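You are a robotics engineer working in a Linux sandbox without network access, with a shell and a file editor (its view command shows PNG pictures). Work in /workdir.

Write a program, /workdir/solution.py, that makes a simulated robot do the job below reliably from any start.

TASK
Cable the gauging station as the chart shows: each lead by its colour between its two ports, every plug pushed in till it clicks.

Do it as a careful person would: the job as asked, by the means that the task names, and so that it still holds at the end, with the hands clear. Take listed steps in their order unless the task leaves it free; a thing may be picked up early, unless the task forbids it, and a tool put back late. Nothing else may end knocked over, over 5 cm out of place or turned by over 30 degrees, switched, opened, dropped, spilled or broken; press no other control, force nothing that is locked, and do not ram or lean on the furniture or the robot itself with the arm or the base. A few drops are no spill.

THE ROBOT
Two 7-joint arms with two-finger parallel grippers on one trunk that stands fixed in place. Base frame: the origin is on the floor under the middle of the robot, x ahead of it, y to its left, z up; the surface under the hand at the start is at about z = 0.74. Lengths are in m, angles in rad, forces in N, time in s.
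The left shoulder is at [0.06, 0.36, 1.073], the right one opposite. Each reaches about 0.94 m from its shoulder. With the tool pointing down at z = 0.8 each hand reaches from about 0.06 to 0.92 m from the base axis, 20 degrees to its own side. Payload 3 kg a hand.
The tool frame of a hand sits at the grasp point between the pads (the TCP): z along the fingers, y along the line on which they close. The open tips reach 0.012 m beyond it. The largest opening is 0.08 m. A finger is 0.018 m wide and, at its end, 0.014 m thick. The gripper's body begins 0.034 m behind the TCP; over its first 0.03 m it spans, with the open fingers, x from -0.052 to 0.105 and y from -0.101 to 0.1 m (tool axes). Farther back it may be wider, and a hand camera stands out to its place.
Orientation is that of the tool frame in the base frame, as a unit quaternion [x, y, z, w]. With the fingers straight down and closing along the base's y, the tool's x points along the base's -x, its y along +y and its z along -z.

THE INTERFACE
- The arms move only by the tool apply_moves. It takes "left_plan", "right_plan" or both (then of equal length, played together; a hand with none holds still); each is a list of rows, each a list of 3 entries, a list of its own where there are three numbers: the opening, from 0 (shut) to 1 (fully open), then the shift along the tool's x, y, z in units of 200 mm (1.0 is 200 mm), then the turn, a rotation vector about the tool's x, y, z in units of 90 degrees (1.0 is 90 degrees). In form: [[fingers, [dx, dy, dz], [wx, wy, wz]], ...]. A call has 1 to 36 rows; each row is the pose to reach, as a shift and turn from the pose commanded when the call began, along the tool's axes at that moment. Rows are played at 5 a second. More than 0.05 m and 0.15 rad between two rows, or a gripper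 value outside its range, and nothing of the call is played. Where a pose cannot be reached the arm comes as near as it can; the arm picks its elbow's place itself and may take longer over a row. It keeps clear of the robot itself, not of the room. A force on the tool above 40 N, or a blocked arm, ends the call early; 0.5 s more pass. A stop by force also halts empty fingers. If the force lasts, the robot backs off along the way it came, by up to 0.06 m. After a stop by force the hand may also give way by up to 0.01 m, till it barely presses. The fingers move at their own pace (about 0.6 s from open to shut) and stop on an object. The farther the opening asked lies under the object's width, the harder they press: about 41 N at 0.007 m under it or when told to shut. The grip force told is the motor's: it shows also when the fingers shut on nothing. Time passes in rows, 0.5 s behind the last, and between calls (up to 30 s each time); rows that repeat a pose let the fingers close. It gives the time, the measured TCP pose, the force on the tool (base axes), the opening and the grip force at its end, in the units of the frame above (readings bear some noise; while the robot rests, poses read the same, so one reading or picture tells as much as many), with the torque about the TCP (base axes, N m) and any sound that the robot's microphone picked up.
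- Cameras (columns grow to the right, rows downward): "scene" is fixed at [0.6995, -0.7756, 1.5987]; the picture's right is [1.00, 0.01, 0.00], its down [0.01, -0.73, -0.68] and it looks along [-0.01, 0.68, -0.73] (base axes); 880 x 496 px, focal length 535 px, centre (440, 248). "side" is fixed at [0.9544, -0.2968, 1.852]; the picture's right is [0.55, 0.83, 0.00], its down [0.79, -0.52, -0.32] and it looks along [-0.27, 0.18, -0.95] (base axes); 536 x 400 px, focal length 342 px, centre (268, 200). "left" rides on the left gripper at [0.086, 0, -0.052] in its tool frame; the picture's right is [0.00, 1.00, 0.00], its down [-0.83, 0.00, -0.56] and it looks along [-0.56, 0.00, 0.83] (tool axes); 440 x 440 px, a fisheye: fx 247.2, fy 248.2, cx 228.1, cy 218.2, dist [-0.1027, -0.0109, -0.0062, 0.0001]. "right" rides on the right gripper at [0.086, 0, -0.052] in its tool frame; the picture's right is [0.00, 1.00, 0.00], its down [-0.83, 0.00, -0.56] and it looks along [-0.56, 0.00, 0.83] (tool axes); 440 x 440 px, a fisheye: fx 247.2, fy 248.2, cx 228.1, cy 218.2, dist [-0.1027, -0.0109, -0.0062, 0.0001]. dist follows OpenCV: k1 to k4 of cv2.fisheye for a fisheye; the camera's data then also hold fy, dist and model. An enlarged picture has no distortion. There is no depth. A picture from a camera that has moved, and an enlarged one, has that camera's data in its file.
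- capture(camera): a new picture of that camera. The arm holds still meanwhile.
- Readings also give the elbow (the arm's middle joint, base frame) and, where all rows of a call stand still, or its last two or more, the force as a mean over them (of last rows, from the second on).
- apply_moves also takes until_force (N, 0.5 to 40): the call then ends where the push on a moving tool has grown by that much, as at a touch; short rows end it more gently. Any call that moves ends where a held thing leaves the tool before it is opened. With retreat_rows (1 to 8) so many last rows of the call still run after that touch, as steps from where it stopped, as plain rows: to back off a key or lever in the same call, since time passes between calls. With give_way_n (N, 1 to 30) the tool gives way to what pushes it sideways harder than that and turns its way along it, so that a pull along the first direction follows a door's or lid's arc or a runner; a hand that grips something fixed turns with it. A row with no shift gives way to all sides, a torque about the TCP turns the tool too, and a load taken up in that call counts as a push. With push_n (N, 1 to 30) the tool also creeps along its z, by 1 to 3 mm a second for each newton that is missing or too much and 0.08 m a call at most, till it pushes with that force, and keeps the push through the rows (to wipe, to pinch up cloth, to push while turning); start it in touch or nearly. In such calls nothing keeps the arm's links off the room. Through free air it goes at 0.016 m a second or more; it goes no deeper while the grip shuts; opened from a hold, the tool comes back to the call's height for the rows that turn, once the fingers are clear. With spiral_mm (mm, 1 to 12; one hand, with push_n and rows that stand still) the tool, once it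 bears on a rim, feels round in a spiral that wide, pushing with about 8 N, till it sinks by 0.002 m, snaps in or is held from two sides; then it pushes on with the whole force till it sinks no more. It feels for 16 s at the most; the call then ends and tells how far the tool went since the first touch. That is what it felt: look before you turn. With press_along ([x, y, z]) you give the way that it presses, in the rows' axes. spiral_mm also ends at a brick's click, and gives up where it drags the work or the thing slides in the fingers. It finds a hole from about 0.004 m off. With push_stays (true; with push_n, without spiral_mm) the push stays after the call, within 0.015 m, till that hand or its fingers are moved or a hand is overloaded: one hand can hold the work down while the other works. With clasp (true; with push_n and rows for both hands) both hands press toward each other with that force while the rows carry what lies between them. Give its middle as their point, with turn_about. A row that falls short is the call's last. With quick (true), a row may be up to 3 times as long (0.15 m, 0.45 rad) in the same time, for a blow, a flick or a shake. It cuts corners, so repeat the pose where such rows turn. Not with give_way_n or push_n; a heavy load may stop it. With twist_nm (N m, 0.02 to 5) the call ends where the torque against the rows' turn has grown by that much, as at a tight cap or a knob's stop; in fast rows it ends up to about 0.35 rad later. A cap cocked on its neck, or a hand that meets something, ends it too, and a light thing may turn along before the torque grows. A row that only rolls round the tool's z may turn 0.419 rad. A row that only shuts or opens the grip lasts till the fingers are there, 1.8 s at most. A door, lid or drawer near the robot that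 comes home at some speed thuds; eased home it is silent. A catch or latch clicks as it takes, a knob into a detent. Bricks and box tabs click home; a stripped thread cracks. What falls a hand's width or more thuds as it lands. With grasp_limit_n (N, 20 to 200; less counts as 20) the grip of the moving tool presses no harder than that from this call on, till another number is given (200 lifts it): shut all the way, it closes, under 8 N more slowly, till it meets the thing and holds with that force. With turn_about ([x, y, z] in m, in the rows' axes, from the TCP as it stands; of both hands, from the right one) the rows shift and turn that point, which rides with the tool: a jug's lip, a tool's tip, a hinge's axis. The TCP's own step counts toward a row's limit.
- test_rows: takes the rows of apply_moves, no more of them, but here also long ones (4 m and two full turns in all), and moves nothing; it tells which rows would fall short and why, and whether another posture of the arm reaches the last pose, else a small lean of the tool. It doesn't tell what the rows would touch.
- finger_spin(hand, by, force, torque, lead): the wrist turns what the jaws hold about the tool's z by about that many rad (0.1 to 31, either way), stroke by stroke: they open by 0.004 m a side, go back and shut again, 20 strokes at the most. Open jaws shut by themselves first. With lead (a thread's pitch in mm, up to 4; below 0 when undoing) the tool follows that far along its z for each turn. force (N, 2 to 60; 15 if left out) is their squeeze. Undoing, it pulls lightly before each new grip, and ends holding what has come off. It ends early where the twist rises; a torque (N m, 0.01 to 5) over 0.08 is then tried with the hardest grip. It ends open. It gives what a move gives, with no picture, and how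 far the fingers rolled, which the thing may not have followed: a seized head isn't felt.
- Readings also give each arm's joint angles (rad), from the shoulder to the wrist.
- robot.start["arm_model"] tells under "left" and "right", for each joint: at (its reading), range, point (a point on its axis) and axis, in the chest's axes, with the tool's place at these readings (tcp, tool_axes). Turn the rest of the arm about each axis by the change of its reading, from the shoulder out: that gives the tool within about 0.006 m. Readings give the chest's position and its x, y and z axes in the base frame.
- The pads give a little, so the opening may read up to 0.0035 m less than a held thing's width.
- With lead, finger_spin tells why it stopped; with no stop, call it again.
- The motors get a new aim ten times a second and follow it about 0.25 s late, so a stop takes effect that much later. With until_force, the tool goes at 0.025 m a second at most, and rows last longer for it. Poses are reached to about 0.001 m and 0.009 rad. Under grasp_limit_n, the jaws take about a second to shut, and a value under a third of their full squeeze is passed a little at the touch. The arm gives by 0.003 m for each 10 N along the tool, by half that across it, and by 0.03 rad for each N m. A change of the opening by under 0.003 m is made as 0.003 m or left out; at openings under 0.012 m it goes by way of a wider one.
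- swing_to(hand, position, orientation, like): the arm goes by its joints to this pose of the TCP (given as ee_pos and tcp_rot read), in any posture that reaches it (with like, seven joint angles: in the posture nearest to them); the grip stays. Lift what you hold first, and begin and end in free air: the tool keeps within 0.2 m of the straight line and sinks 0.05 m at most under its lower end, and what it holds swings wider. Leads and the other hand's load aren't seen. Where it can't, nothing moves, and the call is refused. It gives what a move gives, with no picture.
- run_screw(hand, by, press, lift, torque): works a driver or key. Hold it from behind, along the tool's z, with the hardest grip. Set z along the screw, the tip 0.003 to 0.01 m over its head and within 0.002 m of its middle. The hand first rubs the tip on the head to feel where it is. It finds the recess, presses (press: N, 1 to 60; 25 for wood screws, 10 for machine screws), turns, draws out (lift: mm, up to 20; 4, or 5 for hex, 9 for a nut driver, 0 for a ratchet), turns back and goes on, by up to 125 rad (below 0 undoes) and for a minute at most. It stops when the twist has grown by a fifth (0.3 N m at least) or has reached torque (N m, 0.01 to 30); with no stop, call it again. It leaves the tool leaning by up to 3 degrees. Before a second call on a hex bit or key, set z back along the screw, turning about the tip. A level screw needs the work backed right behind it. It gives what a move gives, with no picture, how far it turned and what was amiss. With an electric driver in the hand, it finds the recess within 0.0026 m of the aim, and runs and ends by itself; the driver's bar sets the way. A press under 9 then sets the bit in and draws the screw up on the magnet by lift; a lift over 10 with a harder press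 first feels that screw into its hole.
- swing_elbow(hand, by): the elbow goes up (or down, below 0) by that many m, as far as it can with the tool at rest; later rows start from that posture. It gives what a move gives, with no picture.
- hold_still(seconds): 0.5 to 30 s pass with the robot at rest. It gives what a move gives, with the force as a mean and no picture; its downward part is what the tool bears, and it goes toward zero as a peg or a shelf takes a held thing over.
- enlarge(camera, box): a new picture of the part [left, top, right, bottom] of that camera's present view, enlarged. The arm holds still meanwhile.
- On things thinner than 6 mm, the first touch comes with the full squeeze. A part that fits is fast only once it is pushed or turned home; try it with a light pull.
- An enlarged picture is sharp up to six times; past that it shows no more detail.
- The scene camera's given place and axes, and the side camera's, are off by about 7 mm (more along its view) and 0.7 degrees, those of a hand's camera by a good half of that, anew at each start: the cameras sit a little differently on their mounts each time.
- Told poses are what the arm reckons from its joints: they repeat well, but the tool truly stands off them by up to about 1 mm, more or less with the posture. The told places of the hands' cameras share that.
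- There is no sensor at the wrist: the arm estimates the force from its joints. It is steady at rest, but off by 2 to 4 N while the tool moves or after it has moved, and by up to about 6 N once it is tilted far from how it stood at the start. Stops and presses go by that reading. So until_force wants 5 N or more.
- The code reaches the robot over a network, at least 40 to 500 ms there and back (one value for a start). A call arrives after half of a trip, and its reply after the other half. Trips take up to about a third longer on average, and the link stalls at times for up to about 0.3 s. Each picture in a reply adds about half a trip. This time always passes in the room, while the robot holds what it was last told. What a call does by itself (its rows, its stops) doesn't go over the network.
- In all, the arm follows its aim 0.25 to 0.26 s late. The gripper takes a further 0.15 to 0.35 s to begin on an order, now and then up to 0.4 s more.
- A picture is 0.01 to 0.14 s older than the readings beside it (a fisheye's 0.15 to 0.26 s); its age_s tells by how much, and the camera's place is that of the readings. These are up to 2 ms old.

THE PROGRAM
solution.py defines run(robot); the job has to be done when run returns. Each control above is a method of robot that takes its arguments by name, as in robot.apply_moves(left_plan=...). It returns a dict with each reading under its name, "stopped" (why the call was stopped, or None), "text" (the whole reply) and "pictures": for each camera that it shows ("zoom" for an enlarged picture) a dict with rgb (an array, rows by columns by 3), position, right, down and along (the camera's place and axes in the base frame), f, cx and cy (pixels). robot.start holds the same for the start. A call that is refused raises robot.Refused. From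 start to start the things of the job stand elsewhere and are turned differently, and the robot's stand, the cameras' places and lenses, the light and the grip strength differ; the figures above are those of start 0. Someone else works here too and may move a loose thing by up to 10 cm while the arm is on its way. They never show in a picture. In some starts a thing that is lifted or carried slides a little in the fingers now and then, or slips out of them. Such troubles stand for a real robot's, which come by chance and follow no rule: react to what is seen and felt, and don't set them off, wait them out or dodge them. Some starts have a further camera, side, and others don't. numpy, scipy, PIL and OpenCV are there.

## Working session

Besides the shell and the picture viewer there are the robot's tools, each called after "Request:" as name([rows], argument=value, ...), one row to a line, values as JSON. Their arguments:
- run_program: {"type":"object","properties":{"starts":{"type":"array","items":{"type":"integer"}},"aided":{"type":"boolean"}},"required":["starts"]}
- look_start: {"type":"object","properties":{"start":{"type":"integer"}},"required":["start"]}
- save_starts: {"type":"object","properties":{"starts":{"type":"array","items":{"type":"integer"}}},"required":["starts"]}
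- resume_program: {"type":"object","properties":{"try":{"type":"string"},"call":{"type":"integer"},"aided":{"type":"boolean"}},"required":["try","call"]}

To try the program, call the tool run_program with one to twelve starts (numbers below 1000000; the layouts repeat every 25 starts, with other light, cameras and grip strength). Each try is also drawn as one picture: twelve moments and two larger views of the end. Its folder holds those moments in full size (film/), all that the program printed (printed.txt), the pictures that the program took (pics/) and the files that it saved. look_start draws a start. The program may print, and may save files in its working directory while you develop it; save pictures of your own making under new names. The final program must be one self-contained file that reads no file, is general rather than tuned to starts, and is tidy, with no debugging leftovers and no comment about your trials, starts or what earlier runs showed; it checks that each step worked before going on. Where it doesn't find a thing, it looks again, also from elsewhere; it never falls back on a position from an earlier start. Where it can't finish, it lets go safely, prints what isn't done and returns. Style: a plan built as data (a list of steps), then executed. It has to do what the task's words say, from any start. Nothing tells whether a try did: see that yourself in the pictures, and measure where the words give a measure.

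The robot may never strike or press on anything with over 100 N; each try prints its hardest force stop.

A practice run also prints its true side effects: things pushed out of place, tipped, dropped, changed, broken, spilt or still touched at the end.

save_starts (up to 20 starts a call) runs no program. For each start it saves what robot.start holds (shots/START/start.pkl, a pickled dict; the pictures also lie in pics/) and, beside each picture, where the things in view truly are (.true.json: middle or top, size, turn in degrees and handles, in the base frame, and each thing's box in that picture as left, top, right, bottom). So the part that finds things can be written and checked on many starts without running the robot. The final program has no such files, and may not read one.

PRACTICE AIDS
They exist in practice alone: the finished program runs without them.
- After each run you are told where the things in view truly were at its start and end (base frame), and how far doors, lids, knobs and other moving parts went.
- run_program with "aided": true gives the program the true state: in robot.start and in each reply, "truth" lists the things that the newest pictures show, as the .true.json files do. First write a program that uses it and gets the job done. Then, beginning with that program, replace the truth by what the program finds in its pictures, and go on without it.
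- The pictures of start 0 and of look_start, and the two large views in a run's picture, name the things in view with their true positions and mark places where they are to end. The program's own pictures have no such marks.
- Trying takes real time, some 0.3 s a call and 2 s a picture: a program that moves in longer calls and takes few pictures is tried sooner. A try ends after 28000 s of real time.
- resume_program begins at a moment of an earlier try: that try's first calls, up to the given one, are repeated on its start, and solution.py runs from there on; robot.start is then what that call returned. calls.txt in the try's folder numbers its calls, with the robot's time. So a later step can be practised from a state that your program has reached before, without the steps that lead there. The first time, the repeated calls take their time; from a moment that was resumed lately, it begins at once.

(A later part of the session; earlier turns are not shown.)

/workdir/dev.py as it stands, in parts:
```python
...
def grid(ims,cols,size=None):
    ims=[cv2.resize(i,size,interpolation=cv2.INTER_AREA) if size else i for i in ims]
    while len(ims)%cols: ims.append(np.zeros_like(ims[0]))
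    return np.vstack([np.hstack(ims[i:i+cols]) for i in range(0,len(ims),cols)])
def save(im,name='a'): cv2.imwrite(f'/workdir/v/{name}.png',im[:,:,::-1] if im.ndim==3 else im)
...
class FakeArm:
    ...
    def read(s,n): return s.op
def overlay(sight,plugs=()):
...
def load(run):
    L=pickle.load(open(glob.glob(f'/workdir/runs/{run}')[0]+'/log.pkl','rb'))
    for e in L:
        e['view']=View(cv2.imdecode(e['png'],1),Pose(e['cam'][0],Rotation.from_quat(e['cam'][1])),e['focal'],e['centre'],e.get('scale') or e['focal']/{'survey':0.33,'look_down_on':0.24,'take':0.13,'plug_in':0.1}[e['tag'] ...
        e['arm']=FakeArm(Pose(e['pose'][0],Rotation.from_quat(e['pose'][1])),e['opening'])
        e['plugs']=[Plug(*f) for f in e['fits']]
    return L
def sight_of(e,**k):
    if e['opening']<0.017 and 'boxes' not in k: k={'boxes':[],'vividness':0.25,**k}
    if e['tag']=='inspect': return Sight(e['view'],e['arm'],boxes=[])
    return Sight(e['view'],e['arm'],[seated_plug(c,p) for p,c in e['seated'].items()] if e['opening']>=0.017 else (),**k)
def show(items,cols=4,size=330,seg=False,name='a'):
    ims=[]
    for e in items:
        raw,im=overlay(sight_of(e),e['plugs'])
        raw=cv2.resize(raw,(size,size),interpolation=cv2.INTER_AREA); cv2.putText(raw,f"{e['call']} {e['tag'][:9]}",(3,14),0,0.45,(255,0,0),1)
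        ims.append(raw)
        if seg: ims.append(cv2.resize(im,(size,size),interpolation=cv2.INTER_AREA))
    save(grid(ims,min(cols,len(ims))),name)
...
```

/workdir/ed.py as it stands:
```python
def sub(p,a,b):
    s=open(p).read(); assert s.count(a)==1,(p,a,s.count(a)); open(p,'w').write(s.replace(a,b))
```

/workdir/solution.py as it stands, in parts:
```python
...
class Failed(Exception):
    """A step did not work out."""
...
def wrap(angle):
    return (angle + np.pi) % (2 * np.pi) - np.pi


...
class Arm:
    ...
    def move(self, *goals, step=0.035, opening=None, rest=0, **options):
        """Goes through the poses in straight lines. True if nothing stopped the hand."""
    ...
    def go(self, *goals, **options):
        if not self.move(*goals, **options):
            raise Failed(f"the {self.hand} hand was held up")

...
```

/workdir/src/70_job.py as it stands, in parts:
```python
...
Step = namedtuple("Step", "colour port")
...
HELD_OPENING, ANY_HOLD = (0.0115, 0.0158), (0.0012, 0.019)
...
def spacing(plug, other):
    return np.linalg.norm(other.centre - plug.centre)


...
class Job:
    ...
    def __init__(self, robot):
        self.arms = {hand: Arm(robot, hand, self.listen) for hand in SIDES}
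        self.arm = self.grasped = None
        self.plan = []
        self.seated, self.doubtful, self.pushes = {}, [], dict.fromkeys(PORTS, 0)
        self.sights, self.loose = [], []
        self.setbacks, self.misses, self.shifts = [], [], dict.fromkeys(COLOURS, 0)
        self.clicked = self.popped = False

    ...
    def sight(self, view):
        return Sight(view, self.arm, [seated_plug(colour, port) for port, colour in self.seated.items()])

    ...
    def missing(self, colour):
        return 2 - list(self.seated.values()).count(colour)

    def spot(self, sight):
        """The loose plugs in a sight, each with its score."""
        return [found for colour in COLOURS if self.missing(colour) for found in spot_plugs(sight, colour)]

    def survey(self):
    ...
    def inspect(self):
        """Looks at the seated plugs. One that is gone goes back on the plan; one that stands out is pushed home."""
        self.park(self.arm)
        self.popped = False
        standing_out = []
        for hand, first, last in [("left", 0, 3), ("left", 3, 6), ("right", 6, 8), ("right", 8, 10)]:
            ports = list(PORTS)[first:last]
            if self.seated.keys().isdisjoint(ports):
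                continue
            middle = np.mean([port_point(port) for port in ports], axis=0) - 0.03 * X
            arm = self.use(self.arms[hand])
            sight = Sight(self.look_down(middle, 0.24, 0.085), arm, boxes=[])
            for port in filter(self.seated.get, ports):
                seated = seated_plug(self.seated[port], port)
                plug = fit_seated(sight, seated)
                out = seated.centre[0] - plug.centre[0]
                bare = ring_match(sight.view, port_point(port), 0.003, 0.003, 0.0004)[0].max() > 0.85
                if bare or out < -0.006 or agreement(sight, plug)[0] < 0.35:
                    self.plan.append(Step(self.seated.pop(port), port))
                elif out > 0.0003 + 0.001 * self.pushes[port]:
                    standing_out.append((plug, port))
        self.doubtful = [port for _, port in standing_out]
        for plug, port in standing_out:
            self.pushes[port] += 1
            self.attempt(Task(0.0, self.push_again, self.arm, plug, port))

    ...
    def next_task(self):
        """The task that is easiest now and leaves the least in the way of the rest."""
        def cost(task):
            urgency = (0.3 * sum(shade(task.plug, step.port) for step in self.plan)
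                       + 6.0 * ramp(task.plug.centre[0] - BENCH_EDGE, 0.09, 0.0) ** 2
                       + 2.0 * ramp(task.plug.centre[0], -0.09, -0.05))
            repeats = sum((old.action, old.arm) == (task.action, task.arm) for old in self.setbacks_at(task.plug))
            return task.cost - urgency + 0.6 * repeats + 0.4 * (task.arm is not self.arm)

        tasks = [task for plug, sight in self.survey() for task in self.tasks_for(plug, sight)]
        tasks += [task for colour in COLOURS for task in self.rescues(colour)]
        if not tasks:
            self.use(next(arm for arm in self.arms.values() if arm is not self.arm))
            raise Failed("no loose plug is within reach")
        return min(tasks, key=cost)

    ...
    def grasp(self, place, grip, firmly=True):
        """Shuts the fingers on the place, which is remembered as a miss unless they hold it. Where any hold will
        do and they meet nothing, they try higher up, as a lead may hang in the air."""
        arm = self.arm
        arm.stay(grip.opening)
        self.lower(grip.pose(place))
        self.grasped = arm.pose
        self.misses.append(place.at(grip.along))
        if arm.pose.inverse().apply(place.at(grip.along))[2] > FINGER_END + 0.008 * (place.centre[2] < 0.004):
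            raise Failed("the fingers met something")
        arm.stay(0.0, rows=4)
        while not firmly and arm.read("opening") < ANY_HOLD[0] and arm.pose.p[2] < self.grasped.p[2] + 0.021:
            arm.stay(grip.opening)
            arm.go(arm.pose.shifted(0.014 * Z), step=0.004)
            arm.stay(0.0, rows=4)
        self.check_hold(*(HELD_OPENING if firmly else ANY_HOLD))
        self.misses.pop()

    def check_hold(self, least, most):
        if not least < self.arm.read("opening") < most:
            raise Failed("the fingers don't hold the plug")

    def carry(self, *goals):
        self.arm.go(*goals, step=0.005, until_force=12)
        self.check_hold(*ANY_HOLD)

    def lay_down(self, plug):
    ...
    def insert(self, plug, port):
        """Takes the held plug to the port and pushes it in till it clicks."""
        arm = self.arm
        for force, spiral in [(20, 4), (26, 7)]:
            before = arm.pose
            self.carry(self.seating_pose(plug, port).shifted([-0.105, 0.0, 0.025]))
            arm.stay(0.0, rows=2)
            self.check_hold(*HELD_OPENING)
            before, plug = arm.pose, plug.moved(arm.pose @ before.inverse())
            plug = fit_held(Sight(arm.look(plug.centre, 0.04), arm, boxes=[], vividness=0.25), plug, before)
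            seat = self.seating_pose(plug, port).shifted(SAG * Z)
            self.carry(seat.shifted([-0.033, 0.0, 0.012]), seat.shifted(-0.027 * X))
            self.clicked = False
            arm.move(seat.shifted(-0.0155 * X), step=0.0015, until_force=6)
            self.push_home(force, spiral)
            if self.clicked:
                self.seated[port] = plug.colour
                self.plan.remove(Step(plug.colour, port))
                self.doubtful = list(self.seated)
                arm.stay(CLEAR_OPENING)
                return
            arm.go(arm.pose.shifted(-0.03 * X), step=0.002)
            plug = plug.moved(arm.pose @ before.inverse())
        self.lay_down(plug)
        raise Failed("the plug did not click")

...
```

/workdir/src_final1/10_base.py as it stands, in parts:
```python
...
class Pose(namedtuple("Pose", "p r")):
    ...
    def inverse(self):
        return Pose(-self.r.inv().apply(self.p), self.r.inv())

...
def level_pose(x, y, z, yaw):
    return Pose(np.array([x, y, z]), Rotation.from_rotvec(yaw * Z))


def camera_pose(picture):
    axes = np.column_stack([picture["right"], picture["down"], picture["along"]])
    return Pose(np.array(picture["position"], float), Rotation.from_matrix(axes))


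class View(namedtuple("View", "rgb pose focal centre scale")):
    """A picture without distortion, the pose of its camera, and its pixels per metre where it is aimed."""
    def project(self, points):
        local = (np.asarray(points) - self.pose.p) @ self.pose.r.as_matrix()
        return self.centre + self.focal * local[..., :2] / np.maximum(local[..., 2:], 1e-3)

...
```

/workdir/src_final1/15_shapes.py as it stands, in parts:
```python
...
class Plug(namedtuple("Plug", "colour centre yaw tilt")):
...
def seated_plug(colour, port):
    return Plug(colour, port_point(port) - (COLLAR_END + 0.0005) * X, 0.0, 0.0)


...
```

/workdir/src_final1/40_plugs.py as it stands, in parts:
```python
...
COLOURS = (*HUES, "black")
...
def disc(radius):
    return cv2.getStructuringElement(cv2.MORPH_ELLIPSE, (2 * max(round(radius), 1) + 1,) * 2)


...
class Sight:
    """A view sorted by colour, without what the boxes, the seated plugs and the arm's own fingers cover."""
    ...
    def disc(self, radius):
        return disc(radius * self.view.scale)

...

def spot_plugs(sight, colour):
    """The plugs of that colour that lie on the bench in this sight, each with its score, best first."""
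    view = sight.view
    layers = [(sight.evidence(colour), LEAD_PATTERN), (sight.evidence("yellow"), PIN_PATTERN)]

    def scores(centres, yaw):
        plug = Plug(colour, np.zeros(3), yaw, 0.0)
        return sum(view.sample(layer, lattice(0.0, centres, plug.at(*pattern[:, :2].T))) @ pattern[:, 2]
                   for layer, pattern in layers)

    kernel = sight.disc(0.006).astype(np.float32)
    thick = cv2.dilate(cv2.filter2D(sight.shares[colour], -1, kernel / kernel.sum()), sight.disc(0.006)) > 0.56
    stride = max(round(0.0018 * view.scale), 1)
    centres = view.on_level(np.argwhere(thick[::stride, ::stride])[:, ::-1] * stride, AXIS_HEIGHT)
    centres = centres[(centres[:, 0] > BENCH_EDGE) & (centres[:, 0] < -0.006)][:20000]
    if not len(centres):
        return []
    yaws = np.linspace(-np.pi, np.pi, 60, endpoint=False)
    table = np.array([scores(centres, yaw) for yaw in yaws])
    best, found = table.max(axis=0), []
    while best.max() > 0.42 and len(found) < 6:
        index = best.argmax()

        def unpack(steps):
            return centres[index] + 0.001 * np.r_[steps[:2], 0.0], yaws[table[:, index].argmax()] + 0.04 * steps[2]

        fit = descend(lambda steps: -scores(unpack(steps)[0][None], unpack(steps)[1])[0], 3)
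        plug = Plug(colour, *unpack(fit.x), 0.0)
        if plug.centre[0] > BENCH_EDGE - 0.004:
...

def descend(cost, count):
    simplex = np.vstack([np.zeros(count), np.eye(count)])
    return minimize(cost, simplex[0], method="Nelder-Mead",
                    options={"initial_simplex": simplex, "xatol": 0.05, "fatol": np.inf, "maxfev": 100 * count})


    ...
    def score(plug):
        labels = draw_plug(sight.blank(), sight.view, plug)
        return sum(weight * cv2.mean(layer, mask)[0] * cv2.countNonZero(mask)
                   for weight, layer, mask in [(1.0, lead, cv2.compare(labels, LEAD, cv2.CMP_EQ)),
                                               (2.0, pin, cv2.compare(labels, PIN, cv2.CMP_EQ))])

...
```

View /workdir/v/a.png

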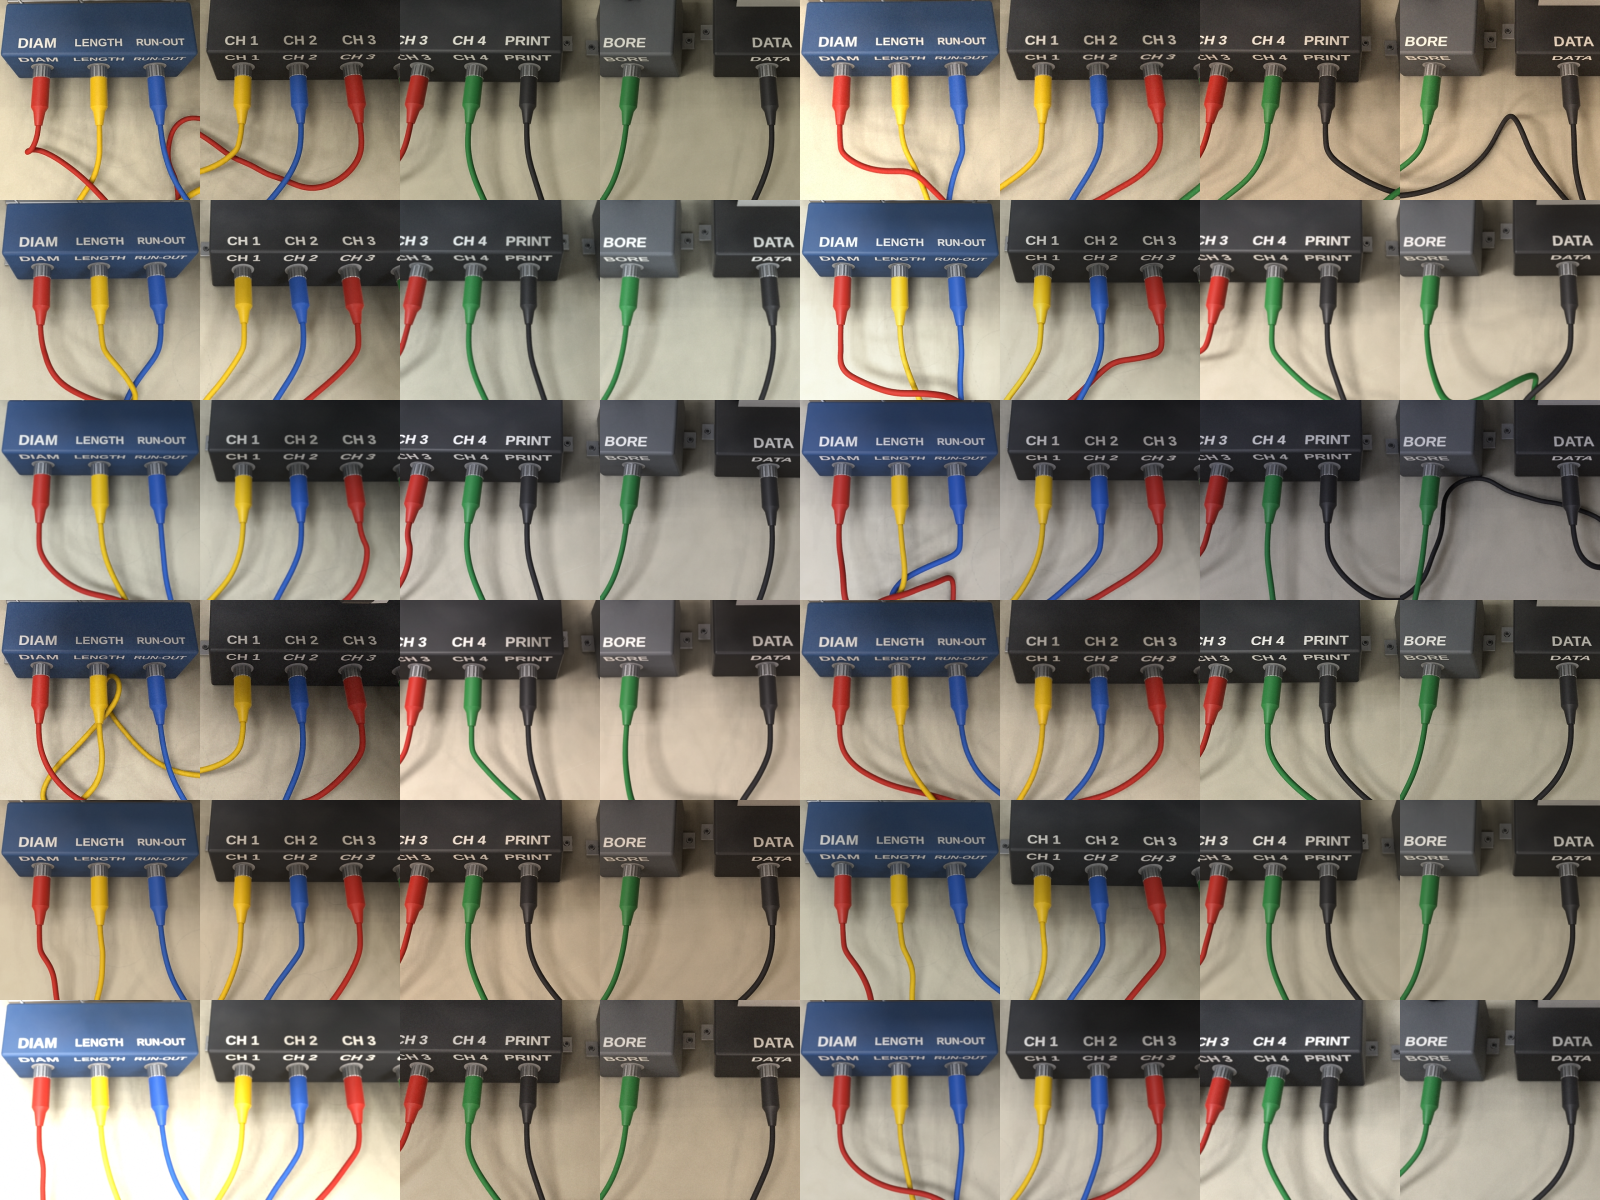

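```bash
cd /workdir && cat > a.py <<'E'
from dev import *
d='runs/031_start4006'
calls=[l.split() for l in open(d+'/calls.txt')]
enl=[int(c[0]) for c in calls if c[3]=='enlarge']
z=sorted(glob.glob(d+'/pics/*zoom*.png'),key=lambda f:int(f.split('/')[-1].split('_')[0]))
print(len(enl),len(z))
runs=[i for i in range(len(enl)-6) if enl[i+6]-enl[i]<=16 and enl[i]>40]
print([(i,enl[i]) for i in runs])
i=runs[0]
ims=[]
for k in range(i-2,i+16):
    im=cv2.resize(cv2.imread(z[k])[:,:,::-1],(260,260),interpolation=cv2.INTER_AREA); cv2.putText(im,str(enl[k]),(3,14),0,0.5,(255,0,0),1); ims.append(im)
save(grid(ims,6))
E
python a.py
```

```text
109 109
[(20, 59), (21, 61), (22, 63), (35, 118), (66, 262), (67, 264), (74, 295), (75, 297), (76, 299), (84, 329), (85, 331), (86, 333), (87, 335), (88, 337), (89, 339), (90, 341), (91, 344), (92, 346)]
```

View /workdir/v/a.png

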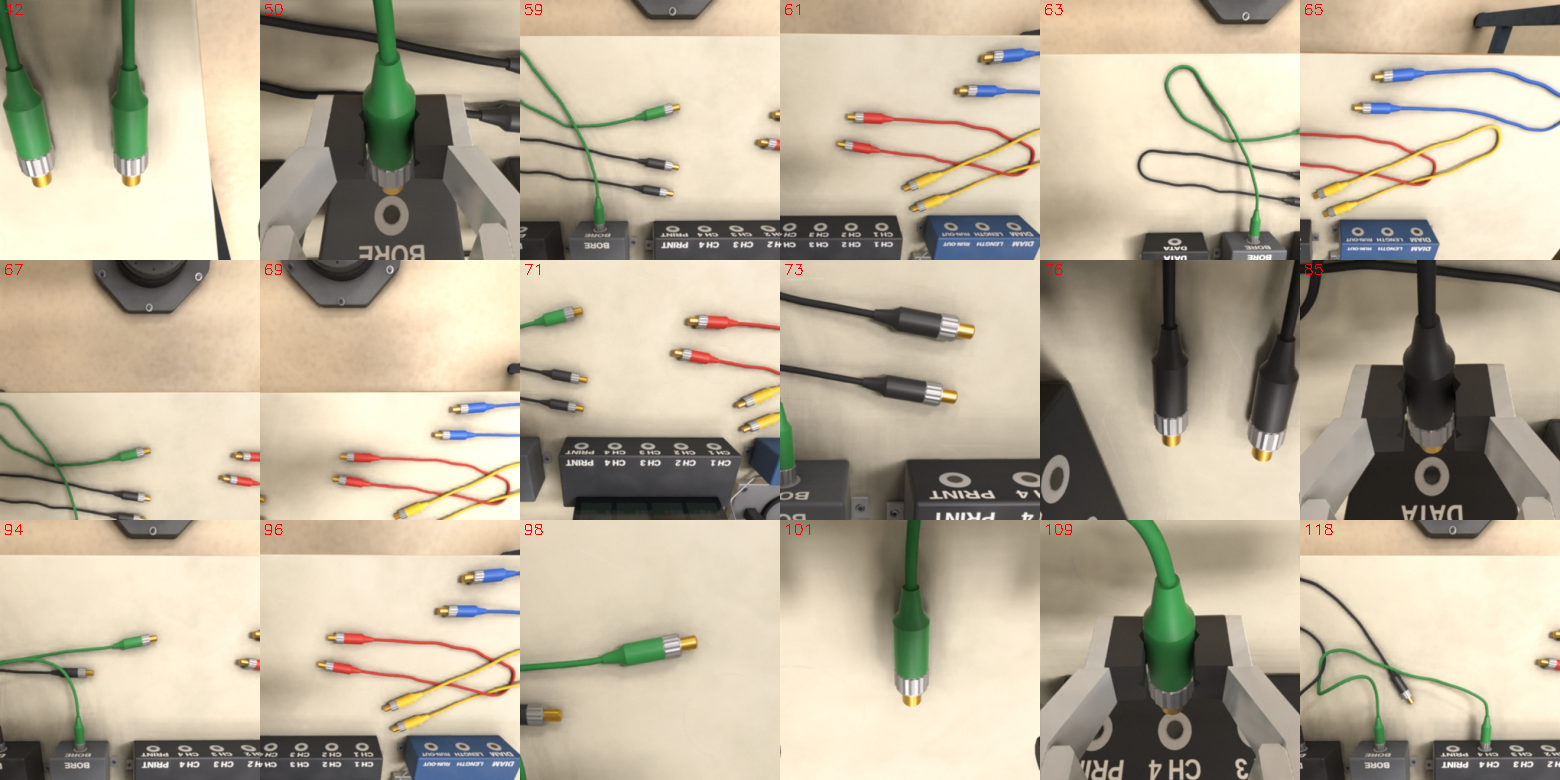

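```bash
cd /workdir && sed -i 's/^i=runs\[0\]/i=84/; s/range(i-2,i+16)/[81,82,83,84,85,86,90,91,92,97,98,99]/; s/260,260/330,330/; s/grid(ims,6)/grid(ims,4)/' a.py && python a.py
```

```text
109 109
[(20, 59), (21, 61), (22, 63), (35, 118), (66, 262), (67, 264), (74, 295), (75, 297), (76, 299), (84, 329), (85, 331), (86, 333), (87, 335), (88, 337), (89, 339), (90, 341), (91, 344), (92, 346)]
```

View /workdir/v/a.png

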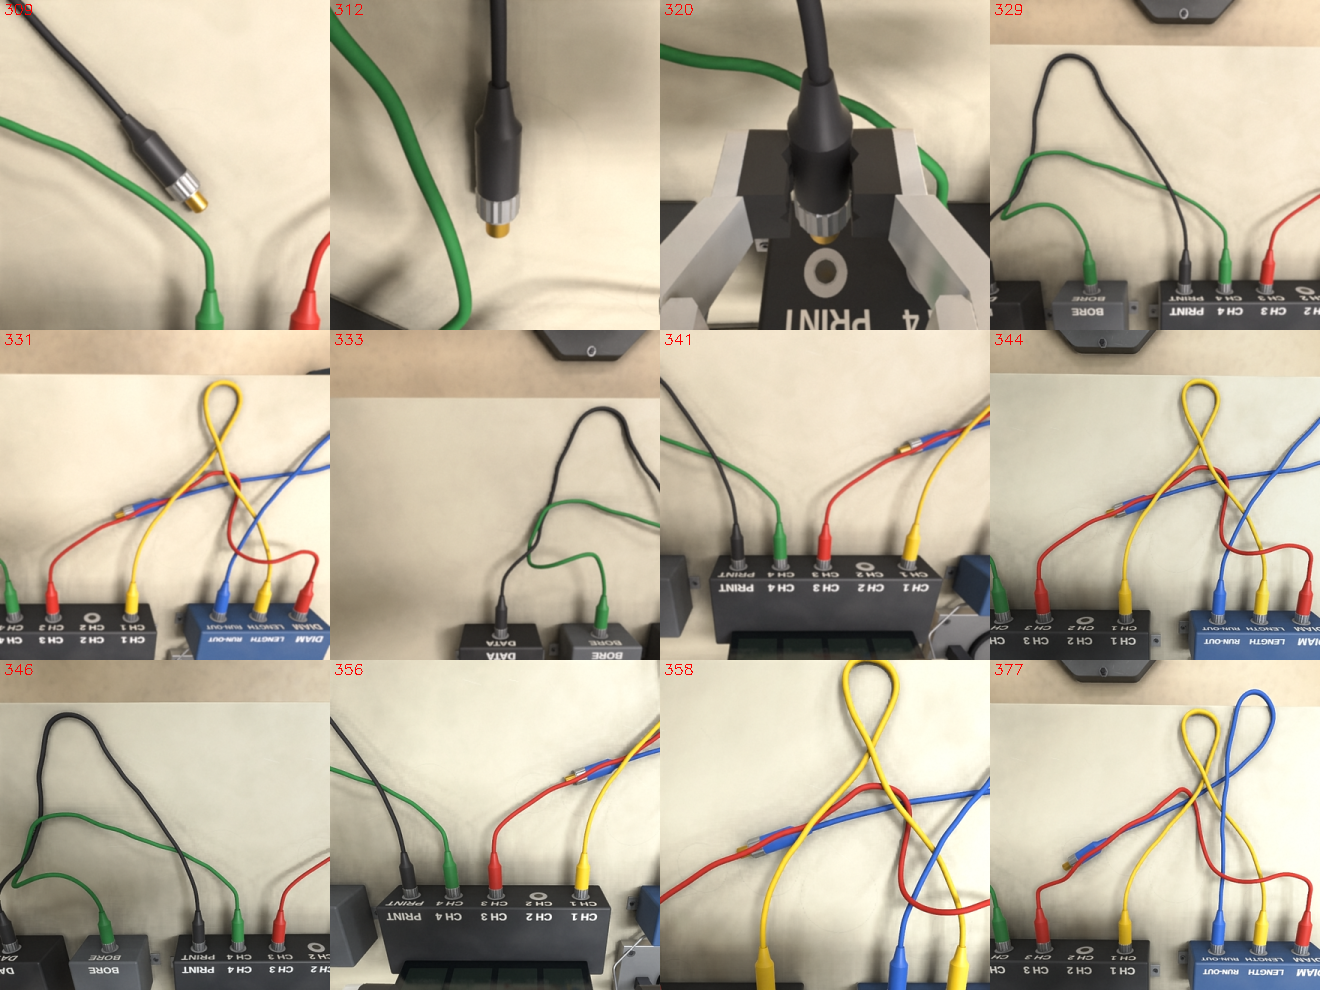

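```bash
cd /workdir && cat > a.py <<'E'
from dev import *
import inspect,dev
d='runs/031_start4006'
calls=[l.split() for l in open(d+'/calls.txt')]
enl=[int(c[0]) for c in calls if c[3]=='enlarge']
z=sorted(glob.glob(d+'/pics/*zoom*.png'),key=lambda f:int(f.split('/')[-1].split('_')[0]))
src=open('src/40_plugs.py').read(); src=src[src.index('def spot_plugs'):src.index('def descend')]
st=level_pose(0.7795,0.030,0.74,0)
seated=[seated_plug(c,p) for c,ps in dict(red=("DIAM","CH 3"),yellow=("LENGTH","CH 1"),blue=("RUN-OUT",),green=("BORE","CH 4"),black=("DATA","PRINT")).items() for p in ps]
for k in list(range(84,100)):
    j=json.load(open(z[k][:-3]+'json')); j=j.get('camera_data',j)
    v=View(cv2.imread(z[k])[:,:,::-1].copy(),st.inverse()@camera_pose(j),j['f'],np.array([j['cx'],j['cy']]),j['f']/0.35)
    s=Sight(v,FakeArm(level_pose(0,0,2,0),0.08),seated)
    out=[]
    for th in (0.56,0.45):
        g=dict(vars(dev)); exec(src.replace('0.56',str(th)).replace('0.42','0.25'),g)
        out.append([(round(sc,2),np.round(p.centre[:2]*1000).astype(int).tolist(),round(np.degrees(p.yaw))) for sc,p in g['spot_plugs'](s,'blue')][:3])
    if out[1]: print(enl[k],out[0][:1],out[1])
E
python a.py
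```

```text
331 [] [(np.float64(0.57), [-128, 98], -72)]
335 [] [(np.float64(0.31), [-134, 113], 116)]
339 [] [(np.float64(0.58), [-126, 96], -70)]
341 [(np.float64(0.43), [-132, 113], 111)] [(np.float64(0.43), [-132, 113], 111)]
344 [(np.float64(0.49), [-131, 96], -71)] [(np.float64(0.49), [-131, 96], -71), (np.float64(0.31), [-148, 151], -77), (np.float64(0.29), [-14, 202], -3)]
352 [(np.float64(0.61), [-131, 95], -70)] [(np.float64(0.61), [-131, 95], -70), (np.float64(0.27), [-176, 263], 145)]
356 [(np.float64(0.56), [-129, 96], -73)] [(np.float64(0.56), [-129, 96], -73)]
358 [(np.float64(0.54), [-130, 96], -71)] [(np.float64(0.54), [-130, 96], -71), (np.float64(0.37), [-148, 153], -77), (np.float64(0.34), [-161, 216], -83)]
377 [(np.float64(0.66), [-109, 41], -58)] [(np.float64(0.66), [-109, 41], -58), (np.float64(0.33), [-199, 198], -63), (np.float64(0.31), [-168, 158], 114)]
```

```bash
cd /workdir && cat > b.py <<'E'
from ed import sub
P='src/40_plugs.py'; J='src/70_job.py'
sub(P,'''def spot_plugs(sight, colour):
    """The plugs of that colour that lie on the bench in this sight, each with its score, best first."""''','''def spot_plugs(sight, colour, least):
    """The plugs of that colour that lie on the bench in this sight, each with its score over the least, best first."""''')
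sub(P,'''    thick = cv2.dilate(cv2.filter2D(sight.shares[colour], -1, kernel / kernel.sum()), sight.disc(0.006)) > 0.56
''','''    own, filled = (cv2.filter2D(layer, -1, kernel / kernel.sum()) for layer in (sight.shares[colour], sight.anything))
    thick = cv2.dilate(filled * (own > 0.35), sight.disc(0.006)) > 0.56
''')
sub(P,'while best.max() > 0.42 and','while best.max() > least and')
sub(J,'''        """The loose plugs in a sight, each with its score."""
        return [found for colour in COLOURS if self.missing(colour) for found in spot_plugs(sight, colour)]
''','''        """The loose plugs in a sight, each with its score. After searches in vain, less of a plug has to show."""
        least = 0.42 - 0.06 * min(self.vain_searches, 3)
        return [found for colour in COLOURS if self.missing(colour) for found in spot_plugs(sight, colour, least)]
''')
sub(J,'''        self.sights, self.loose = [], []
        self.setbacks''','''        self.sights, self.loose, self.vain_searches = [], [], 0
        self.setbacks''')
sub(J,'''        if not tasks:
''','''        if not tasks:
            self.vain_searches += 1
''')
sub(J,'''                self.doubtful = list(self.seated)
                arm.stay''','''                self.doubtful, self.vain_searches = list(self.seated), 0
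                arm.stay''')
sub(J,'''        self.check_hold(*(HELD_OPENING if firmly else ANY_HOLD))
''','''        self.check_hold(HELD_OPENING if firmly else ANY_HOLD, "the fingers missed the plug")
''')
sub(J,'''    def check_hold(self, least, most):
        if not least < self.arm.read("opening") < most:
            raise Failed("the fingers don't hold the plug")

    def carry(self, *goals):
        self.arm.go(*goals, step=0.005, until_force=12)
        self.check_hold(*ANY_HOLD)
''','''    def check_hold(self, openings, complaint="the plug has slipped in the fingers or out of them"):
        if not openings[0] < self.arm.read("opening") < openings[1]:
            raise Failed(complaint)

    def carry(self, *goals):
        arrived = self.arm.move(*goals, step=0.005, until_force=12)
        self.check_hold(ANY_HOLD)
        if not arrived:
            raise Failed("the hand was held up while it carried a lead")
''')
s=open(J).read().replace('self.check_hold(*HELD_OPENING)','self.check_hold(HELD_OPENING)'); open(J,'w').write(s)
sub(J,'''                    self.plan.append(Step(self.seated.pop(port), port))
''','''                    print(f"Trying again: the plug in {port} has come out.")
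                    self.plan.append(Step(self.seated.pop(port), port))
''')
sub(J,'''            self.pushes[port] += 1
''','''            print(f"Pushing again: the plug in {port} may not be fully home.")
            self.pushes[port] += 1
''')
E
python b.py && ./build.sh && awk 'length>120{print FILENAME": "FNR}' solution.py; cat > b.py <<'E'
from dev import *
import dev,os,time
from multiprocessing import Pool
src=open('src_final1/40_plugs.py').read(); src=src[src.index('def spot_plugs'):src.index('def descend')]
g=dict(vars(dev)); exec(src,g); old=g['spot_plugs']
def one(d):
    cv2.setNumThreads(1)
    L=load(os.path.basename(d)); out=[]; n=0; T=[0,0]
    for e in [e for e in L if e['tag'] in('survey','measure')]:
        s=sight_of(e)
        for c in COLOURS:
            m=2-list(e['seated'].values()).count(c)
            if not m: continue
            t=time.time(); a=old(s,c)[:m]; T[0]+=time.time()-t; t=time.time(); b=spot_plugs(s,c,0.42)[:m]; T[1]+=time.time()-t; n+=1
            for sc,p in b:
                if not any(spacing(p,q)<0.004 and abs(wrap(p.yaw-q.yaw))<0.3 for _,q in a): out.append((d[5:],e['call'],c,'new',round(sc,2),tuple(p)))
            for sc,p in a:
                if not any(spacing(p,q)<0.004 and abs(wrap(p.yaw-q.yaw))<0.3 for _,q in b): out.append((d[5:],e['call'],c,'lost',round(sc,2),tuple(p)))
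    return out,n,T
with Pool(6) as P: R=P.map(one,sorted(glob.glob('runs/028*')+glob.glob('runs/030*')))
O=[o for r in R for o in r[0]]; print(sum(r[1] for r in R),np.sum([r[2] for r in R],0),len(O)); pickle.dump(O,open('v/o.pkl','wb'))
print([(o[2],o[3],float(o[4])) for o in O])
E
time python b.py
```

```text
3309 [1017.9169 1519.5768] 17
[('red', 'new', 0.46), ('red', 'new', 0.52), ('red', 'new', 0.46), ('red', 'new', 0.54), ('red', 'new', 0.52), ('red', 'lost', 0.49), ('red', 'new', 0.54), ('black', 'new', 0.46), ('black', 'new', 0.51), ('red', 'new', 0.52), ('red', 'lost', 0.46), ('red', 'new', 0.55), ('red', 'new', 0.53), ('red', 'lost', 0.48), ('blue', 'new', 0.49), ('red', 'new', 0.55), ('red', 'new', 0.49)]
real	7m43.272s
user	15m2.777s
sys	0m2.911s
```

```bash
cd /workdir && cat > b.py <<'E'
from dev import *
O=pickle.load(open('v/o.pkl','rb')); C={}; ims=[]
for r,c,col,kind,sc,p in O:
    if r not in C: C={r:load(r)}
    e=[e for e in C[r] if e['call']==c][0]; p=Plug(*p)
    raw,_=overlay(sight_of(e),[p]); px=e['view'].project(p.centre); h=int(0.055*e['view'].scale)
    im=cv2.resize(cv2.getRectSubPix(raw,(2*h,2*h),tuple(map(float,px))),(220,220)); cv2.putText(im,f'{r[9:]} {c} {kind} {sc}',(2,14),0,0.45,(0,0,0),1); ims.append(im)
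save(grid(ims,6))
E
python b.py
```

```text
(no output)
```

View /workdir/v/a.png

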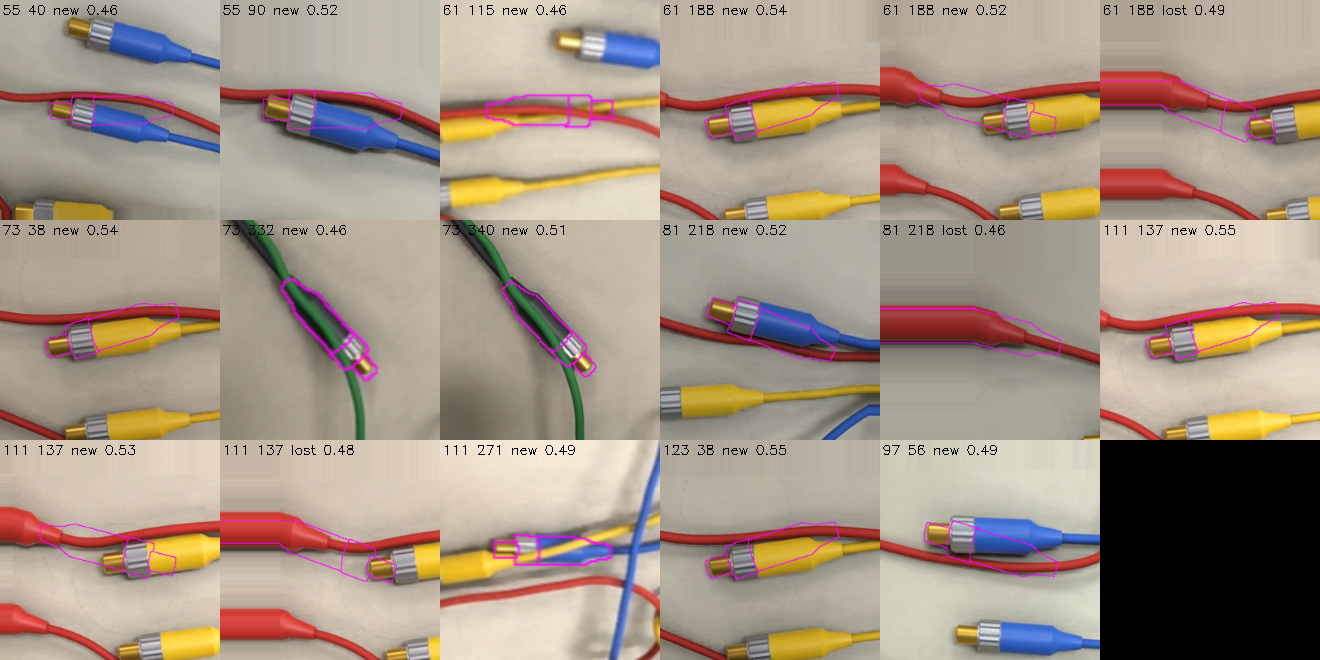

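```bash
cd /workdir && cp src_final1/40_plugs.py src/40_plugs.py && cat > b.py <<'E'
from ed import sub
P='src/40_plugs.py'; J='src/70_job.py'
sub(P,'''def spot_plugs(sight, colour):
    """The plugs of that colour that lie on the bench in this sight, each with its score, best first."""''','''def spot_plugs(sight, colour, slack):
    """The plugs of that colour that lie on the bench in this sight, each with its score, best first. With some
    slack, less of a plug has to show."""''')
sub(P,'''    thick = cv2.dilate(cv2.filter2D(sight.shares[colour], -1, kernel / kernel.sum()), sight.disc(0.006)) > 0.56
''','''    density = cv2.filter2D(sight.shares[colour], -1, kernel / kernel.sum())
    thick = cv2.dilate(density, sight.disc(0.006)) > 0.56 - 2 * slack
''')
sub(P,'while best.max() > 0.42 and','while best.max() > 0.42 - slack and')
sub(J,'''After searches in vain, less of a plug has to show."""
        least = 0.42 - 0.06 * min(self.vain_searches, 3)
''','''After searches in vain, half-covered ones count too."""
        slack = 0.06 * min(self.vain_searches, 3)
''')
sub(J,'spot_plugs(sight, colour, least)','spot_plugs(sight, colour, slack)')
E
python b.py && ./build.sh && awk 'length>120{print FILENAME": "FNR}' solution.py; diff solution_final1.py solution.py; sed -i '/^src=open/d; s/for th in (0.56,0.45):/for th in (0.0,0.06,0.18):/; s/g=dict(vars(dev)); exec.*/g=vars(dev)/; s/(s,.blue.)\]/(s,"blue",th)]/; s/round(sc,2)/float(round(sc,2))/; s/print(enl\[k\].*/print(enl[k],out[0][:1],out[1][:1],out[2][:2])/' a.py; cat > b.py <<'E'
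from dev import *
d='runs/031_start4006'
calls=[l.split() for l in open(d+'/calls.txt')]
enl=[int(c[0]) for c in calls if c[3]=='enlarge']
z=sorted(glob.glob(d+'/pics/*zoom*.png'),key=lambda f:int(f.split('/')[-1].split('_')[0]))
st=level_pose(0.7795,0.030,0.74,0)
seated=[seated_plug(c,p) for c,ps in dict(red=("DIAM","CH 3"),yellow=("LENGTH","CH 1"),blue=("RUN-OUT",),green=("BORE","CH 4"),black=("DATA","PRINT")).items() for p in ps]
for k in range(84,91):
    j=json.load(open(z[k][:-3]+'json'))
    v=View(cv2.imread(z[k])[:,:,::-1].copy(),st.inverse()@camera_pose(j),j['f'],np.array([j['cx'],j['cy']]),j['f']/0.35)
    s=Sight(v,FakeArm(level_pose(0,0,2,0),0.08),seated)
    print(enl[k],[[(float(round(sc,2)),np.round(p.centre[:2]*1000).astype(int).tolist()) for sc,p in spot_plugs(s,'blue',sl)][:1] for sl in (0,0.06,0.18)])
E
python b.py
```

```text
526,527c526,528
< def spot_plugs(sight, colour):
<     """The plugs of that colour that lie on the bench in this sight, each with its score, best first."""
---
> def spot_plugs(sight, colour, slack):
>     """The plugs of that colour that lie on the bench in this sight, each with its score, best first. With some
>     slack, less of a plug has to show."""
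537c538,539
<     thick = cv2.dilate(cv2.filter2D(sight.shares[colour], -1, kernel / kernel.sum()), sight.disc(0.006)) > 0.56
---
>     density = cv2.filter2D(sight.shares[colour], -1, kernel / kernel.sum())
>     thick = cv2.dilate(density, sight.disc(0.006)) > 0.56 - 2 * slack
546c548
<     while best.max() > 0.42 and len(found) < 6:
---
>     while best.max() > 0.42 - slack and len(found) < 6:
1021c1023
<         self.sights, self.loose = [], []
---
>         self.sights, self.loose, self.vain_searches = [], [], 0
1077,1078c1079,1081
<         """The loose plugs in a sight, each with its score."""
<         return [found for colour in COLOURS if self.missing(colour) for found in spot_plugs(sight, colour)]
---
>         """The loose plugs in a sight, each with its score. After searches in vain, half-covered ones count too."""
>         slack = 0.06 * min(self.vain_searches, 3)
>         return [found for colour in COLOURS if self.missing(colour) for found in spot_plugs(sight, colour, slack)]
1124a1128
>                     print(f"Trying again: the plug in {port} has come out.")
1129a1134
>             print(f"Pushing again: the plug in {port} may not be fully home.")
1204a1210
>             self.vain_searches += 1
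1263c1269
<         self.check_hold(*(HELD_OPENING if firmly else ANY_HOLD))
---
>         self.check_hold(HELD_OPENING if firmly else ANY_HOLD, "the fingers missed the plug")
1266,1268c1272,1274
<     def check_hold(self, least, most):
<         if not least < self.arm.read("opening") < most:
<             raise Failed("the fingers don't hold the plug")
---
>     def check_hold(self, openings, complaint="the plug has slipped in the fingers or out of them"):
>         if not openings[0] < self.arm.read("opening") < openings[1]:
>             raise Failed(complaint)
1271,1272c1277,1280
<         self.arm.go(*goals, step=0.005, until_force=12)
<         self.check_hold(*ANY_HOLD)
---
>         arrived = self.arm.move(*goals, step=0.005, until_force=12)
>         self.check_hold(ANY_HOLD)
>         if not arrived:
>             raise Failed("the hand was held up while it carried a lead")
1391c1399
<             self.check_hold(*HELD_OPENING)
---
>             self.check_hold(HELD_OPENING)
1402c1410
<                 self.doubtful = list(self.seated)
---
>                 self.doubtful, self.vain_searches = list(self.seated), 0
1415c1423
<         self.check_hold(*HELD_OPENING)
---
>         self.check_hold(HELD_OPENING)
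329 [[], [], []]
331 [[], [(0.57, [-128, 98])], [(0.57, [-128, 98])]]
333 [[], [], []]
335 [[], [], [(0.31, [-134, 113])]]
337 [[], [], []]
339 [[], [(0.58, [-126, 96])], [(0.58, [-126, 96])]]
341 [[], [(0.43, [-132, 113])], [(0.43, [-132, 113])]]
```

```bash
cd /workdir && cp -r src src_final2 && cp solution.py solution_final2.py && md5sum solution.py
```

```text
cd6599b641161050167e2ae9d68355fa  solution.py
```

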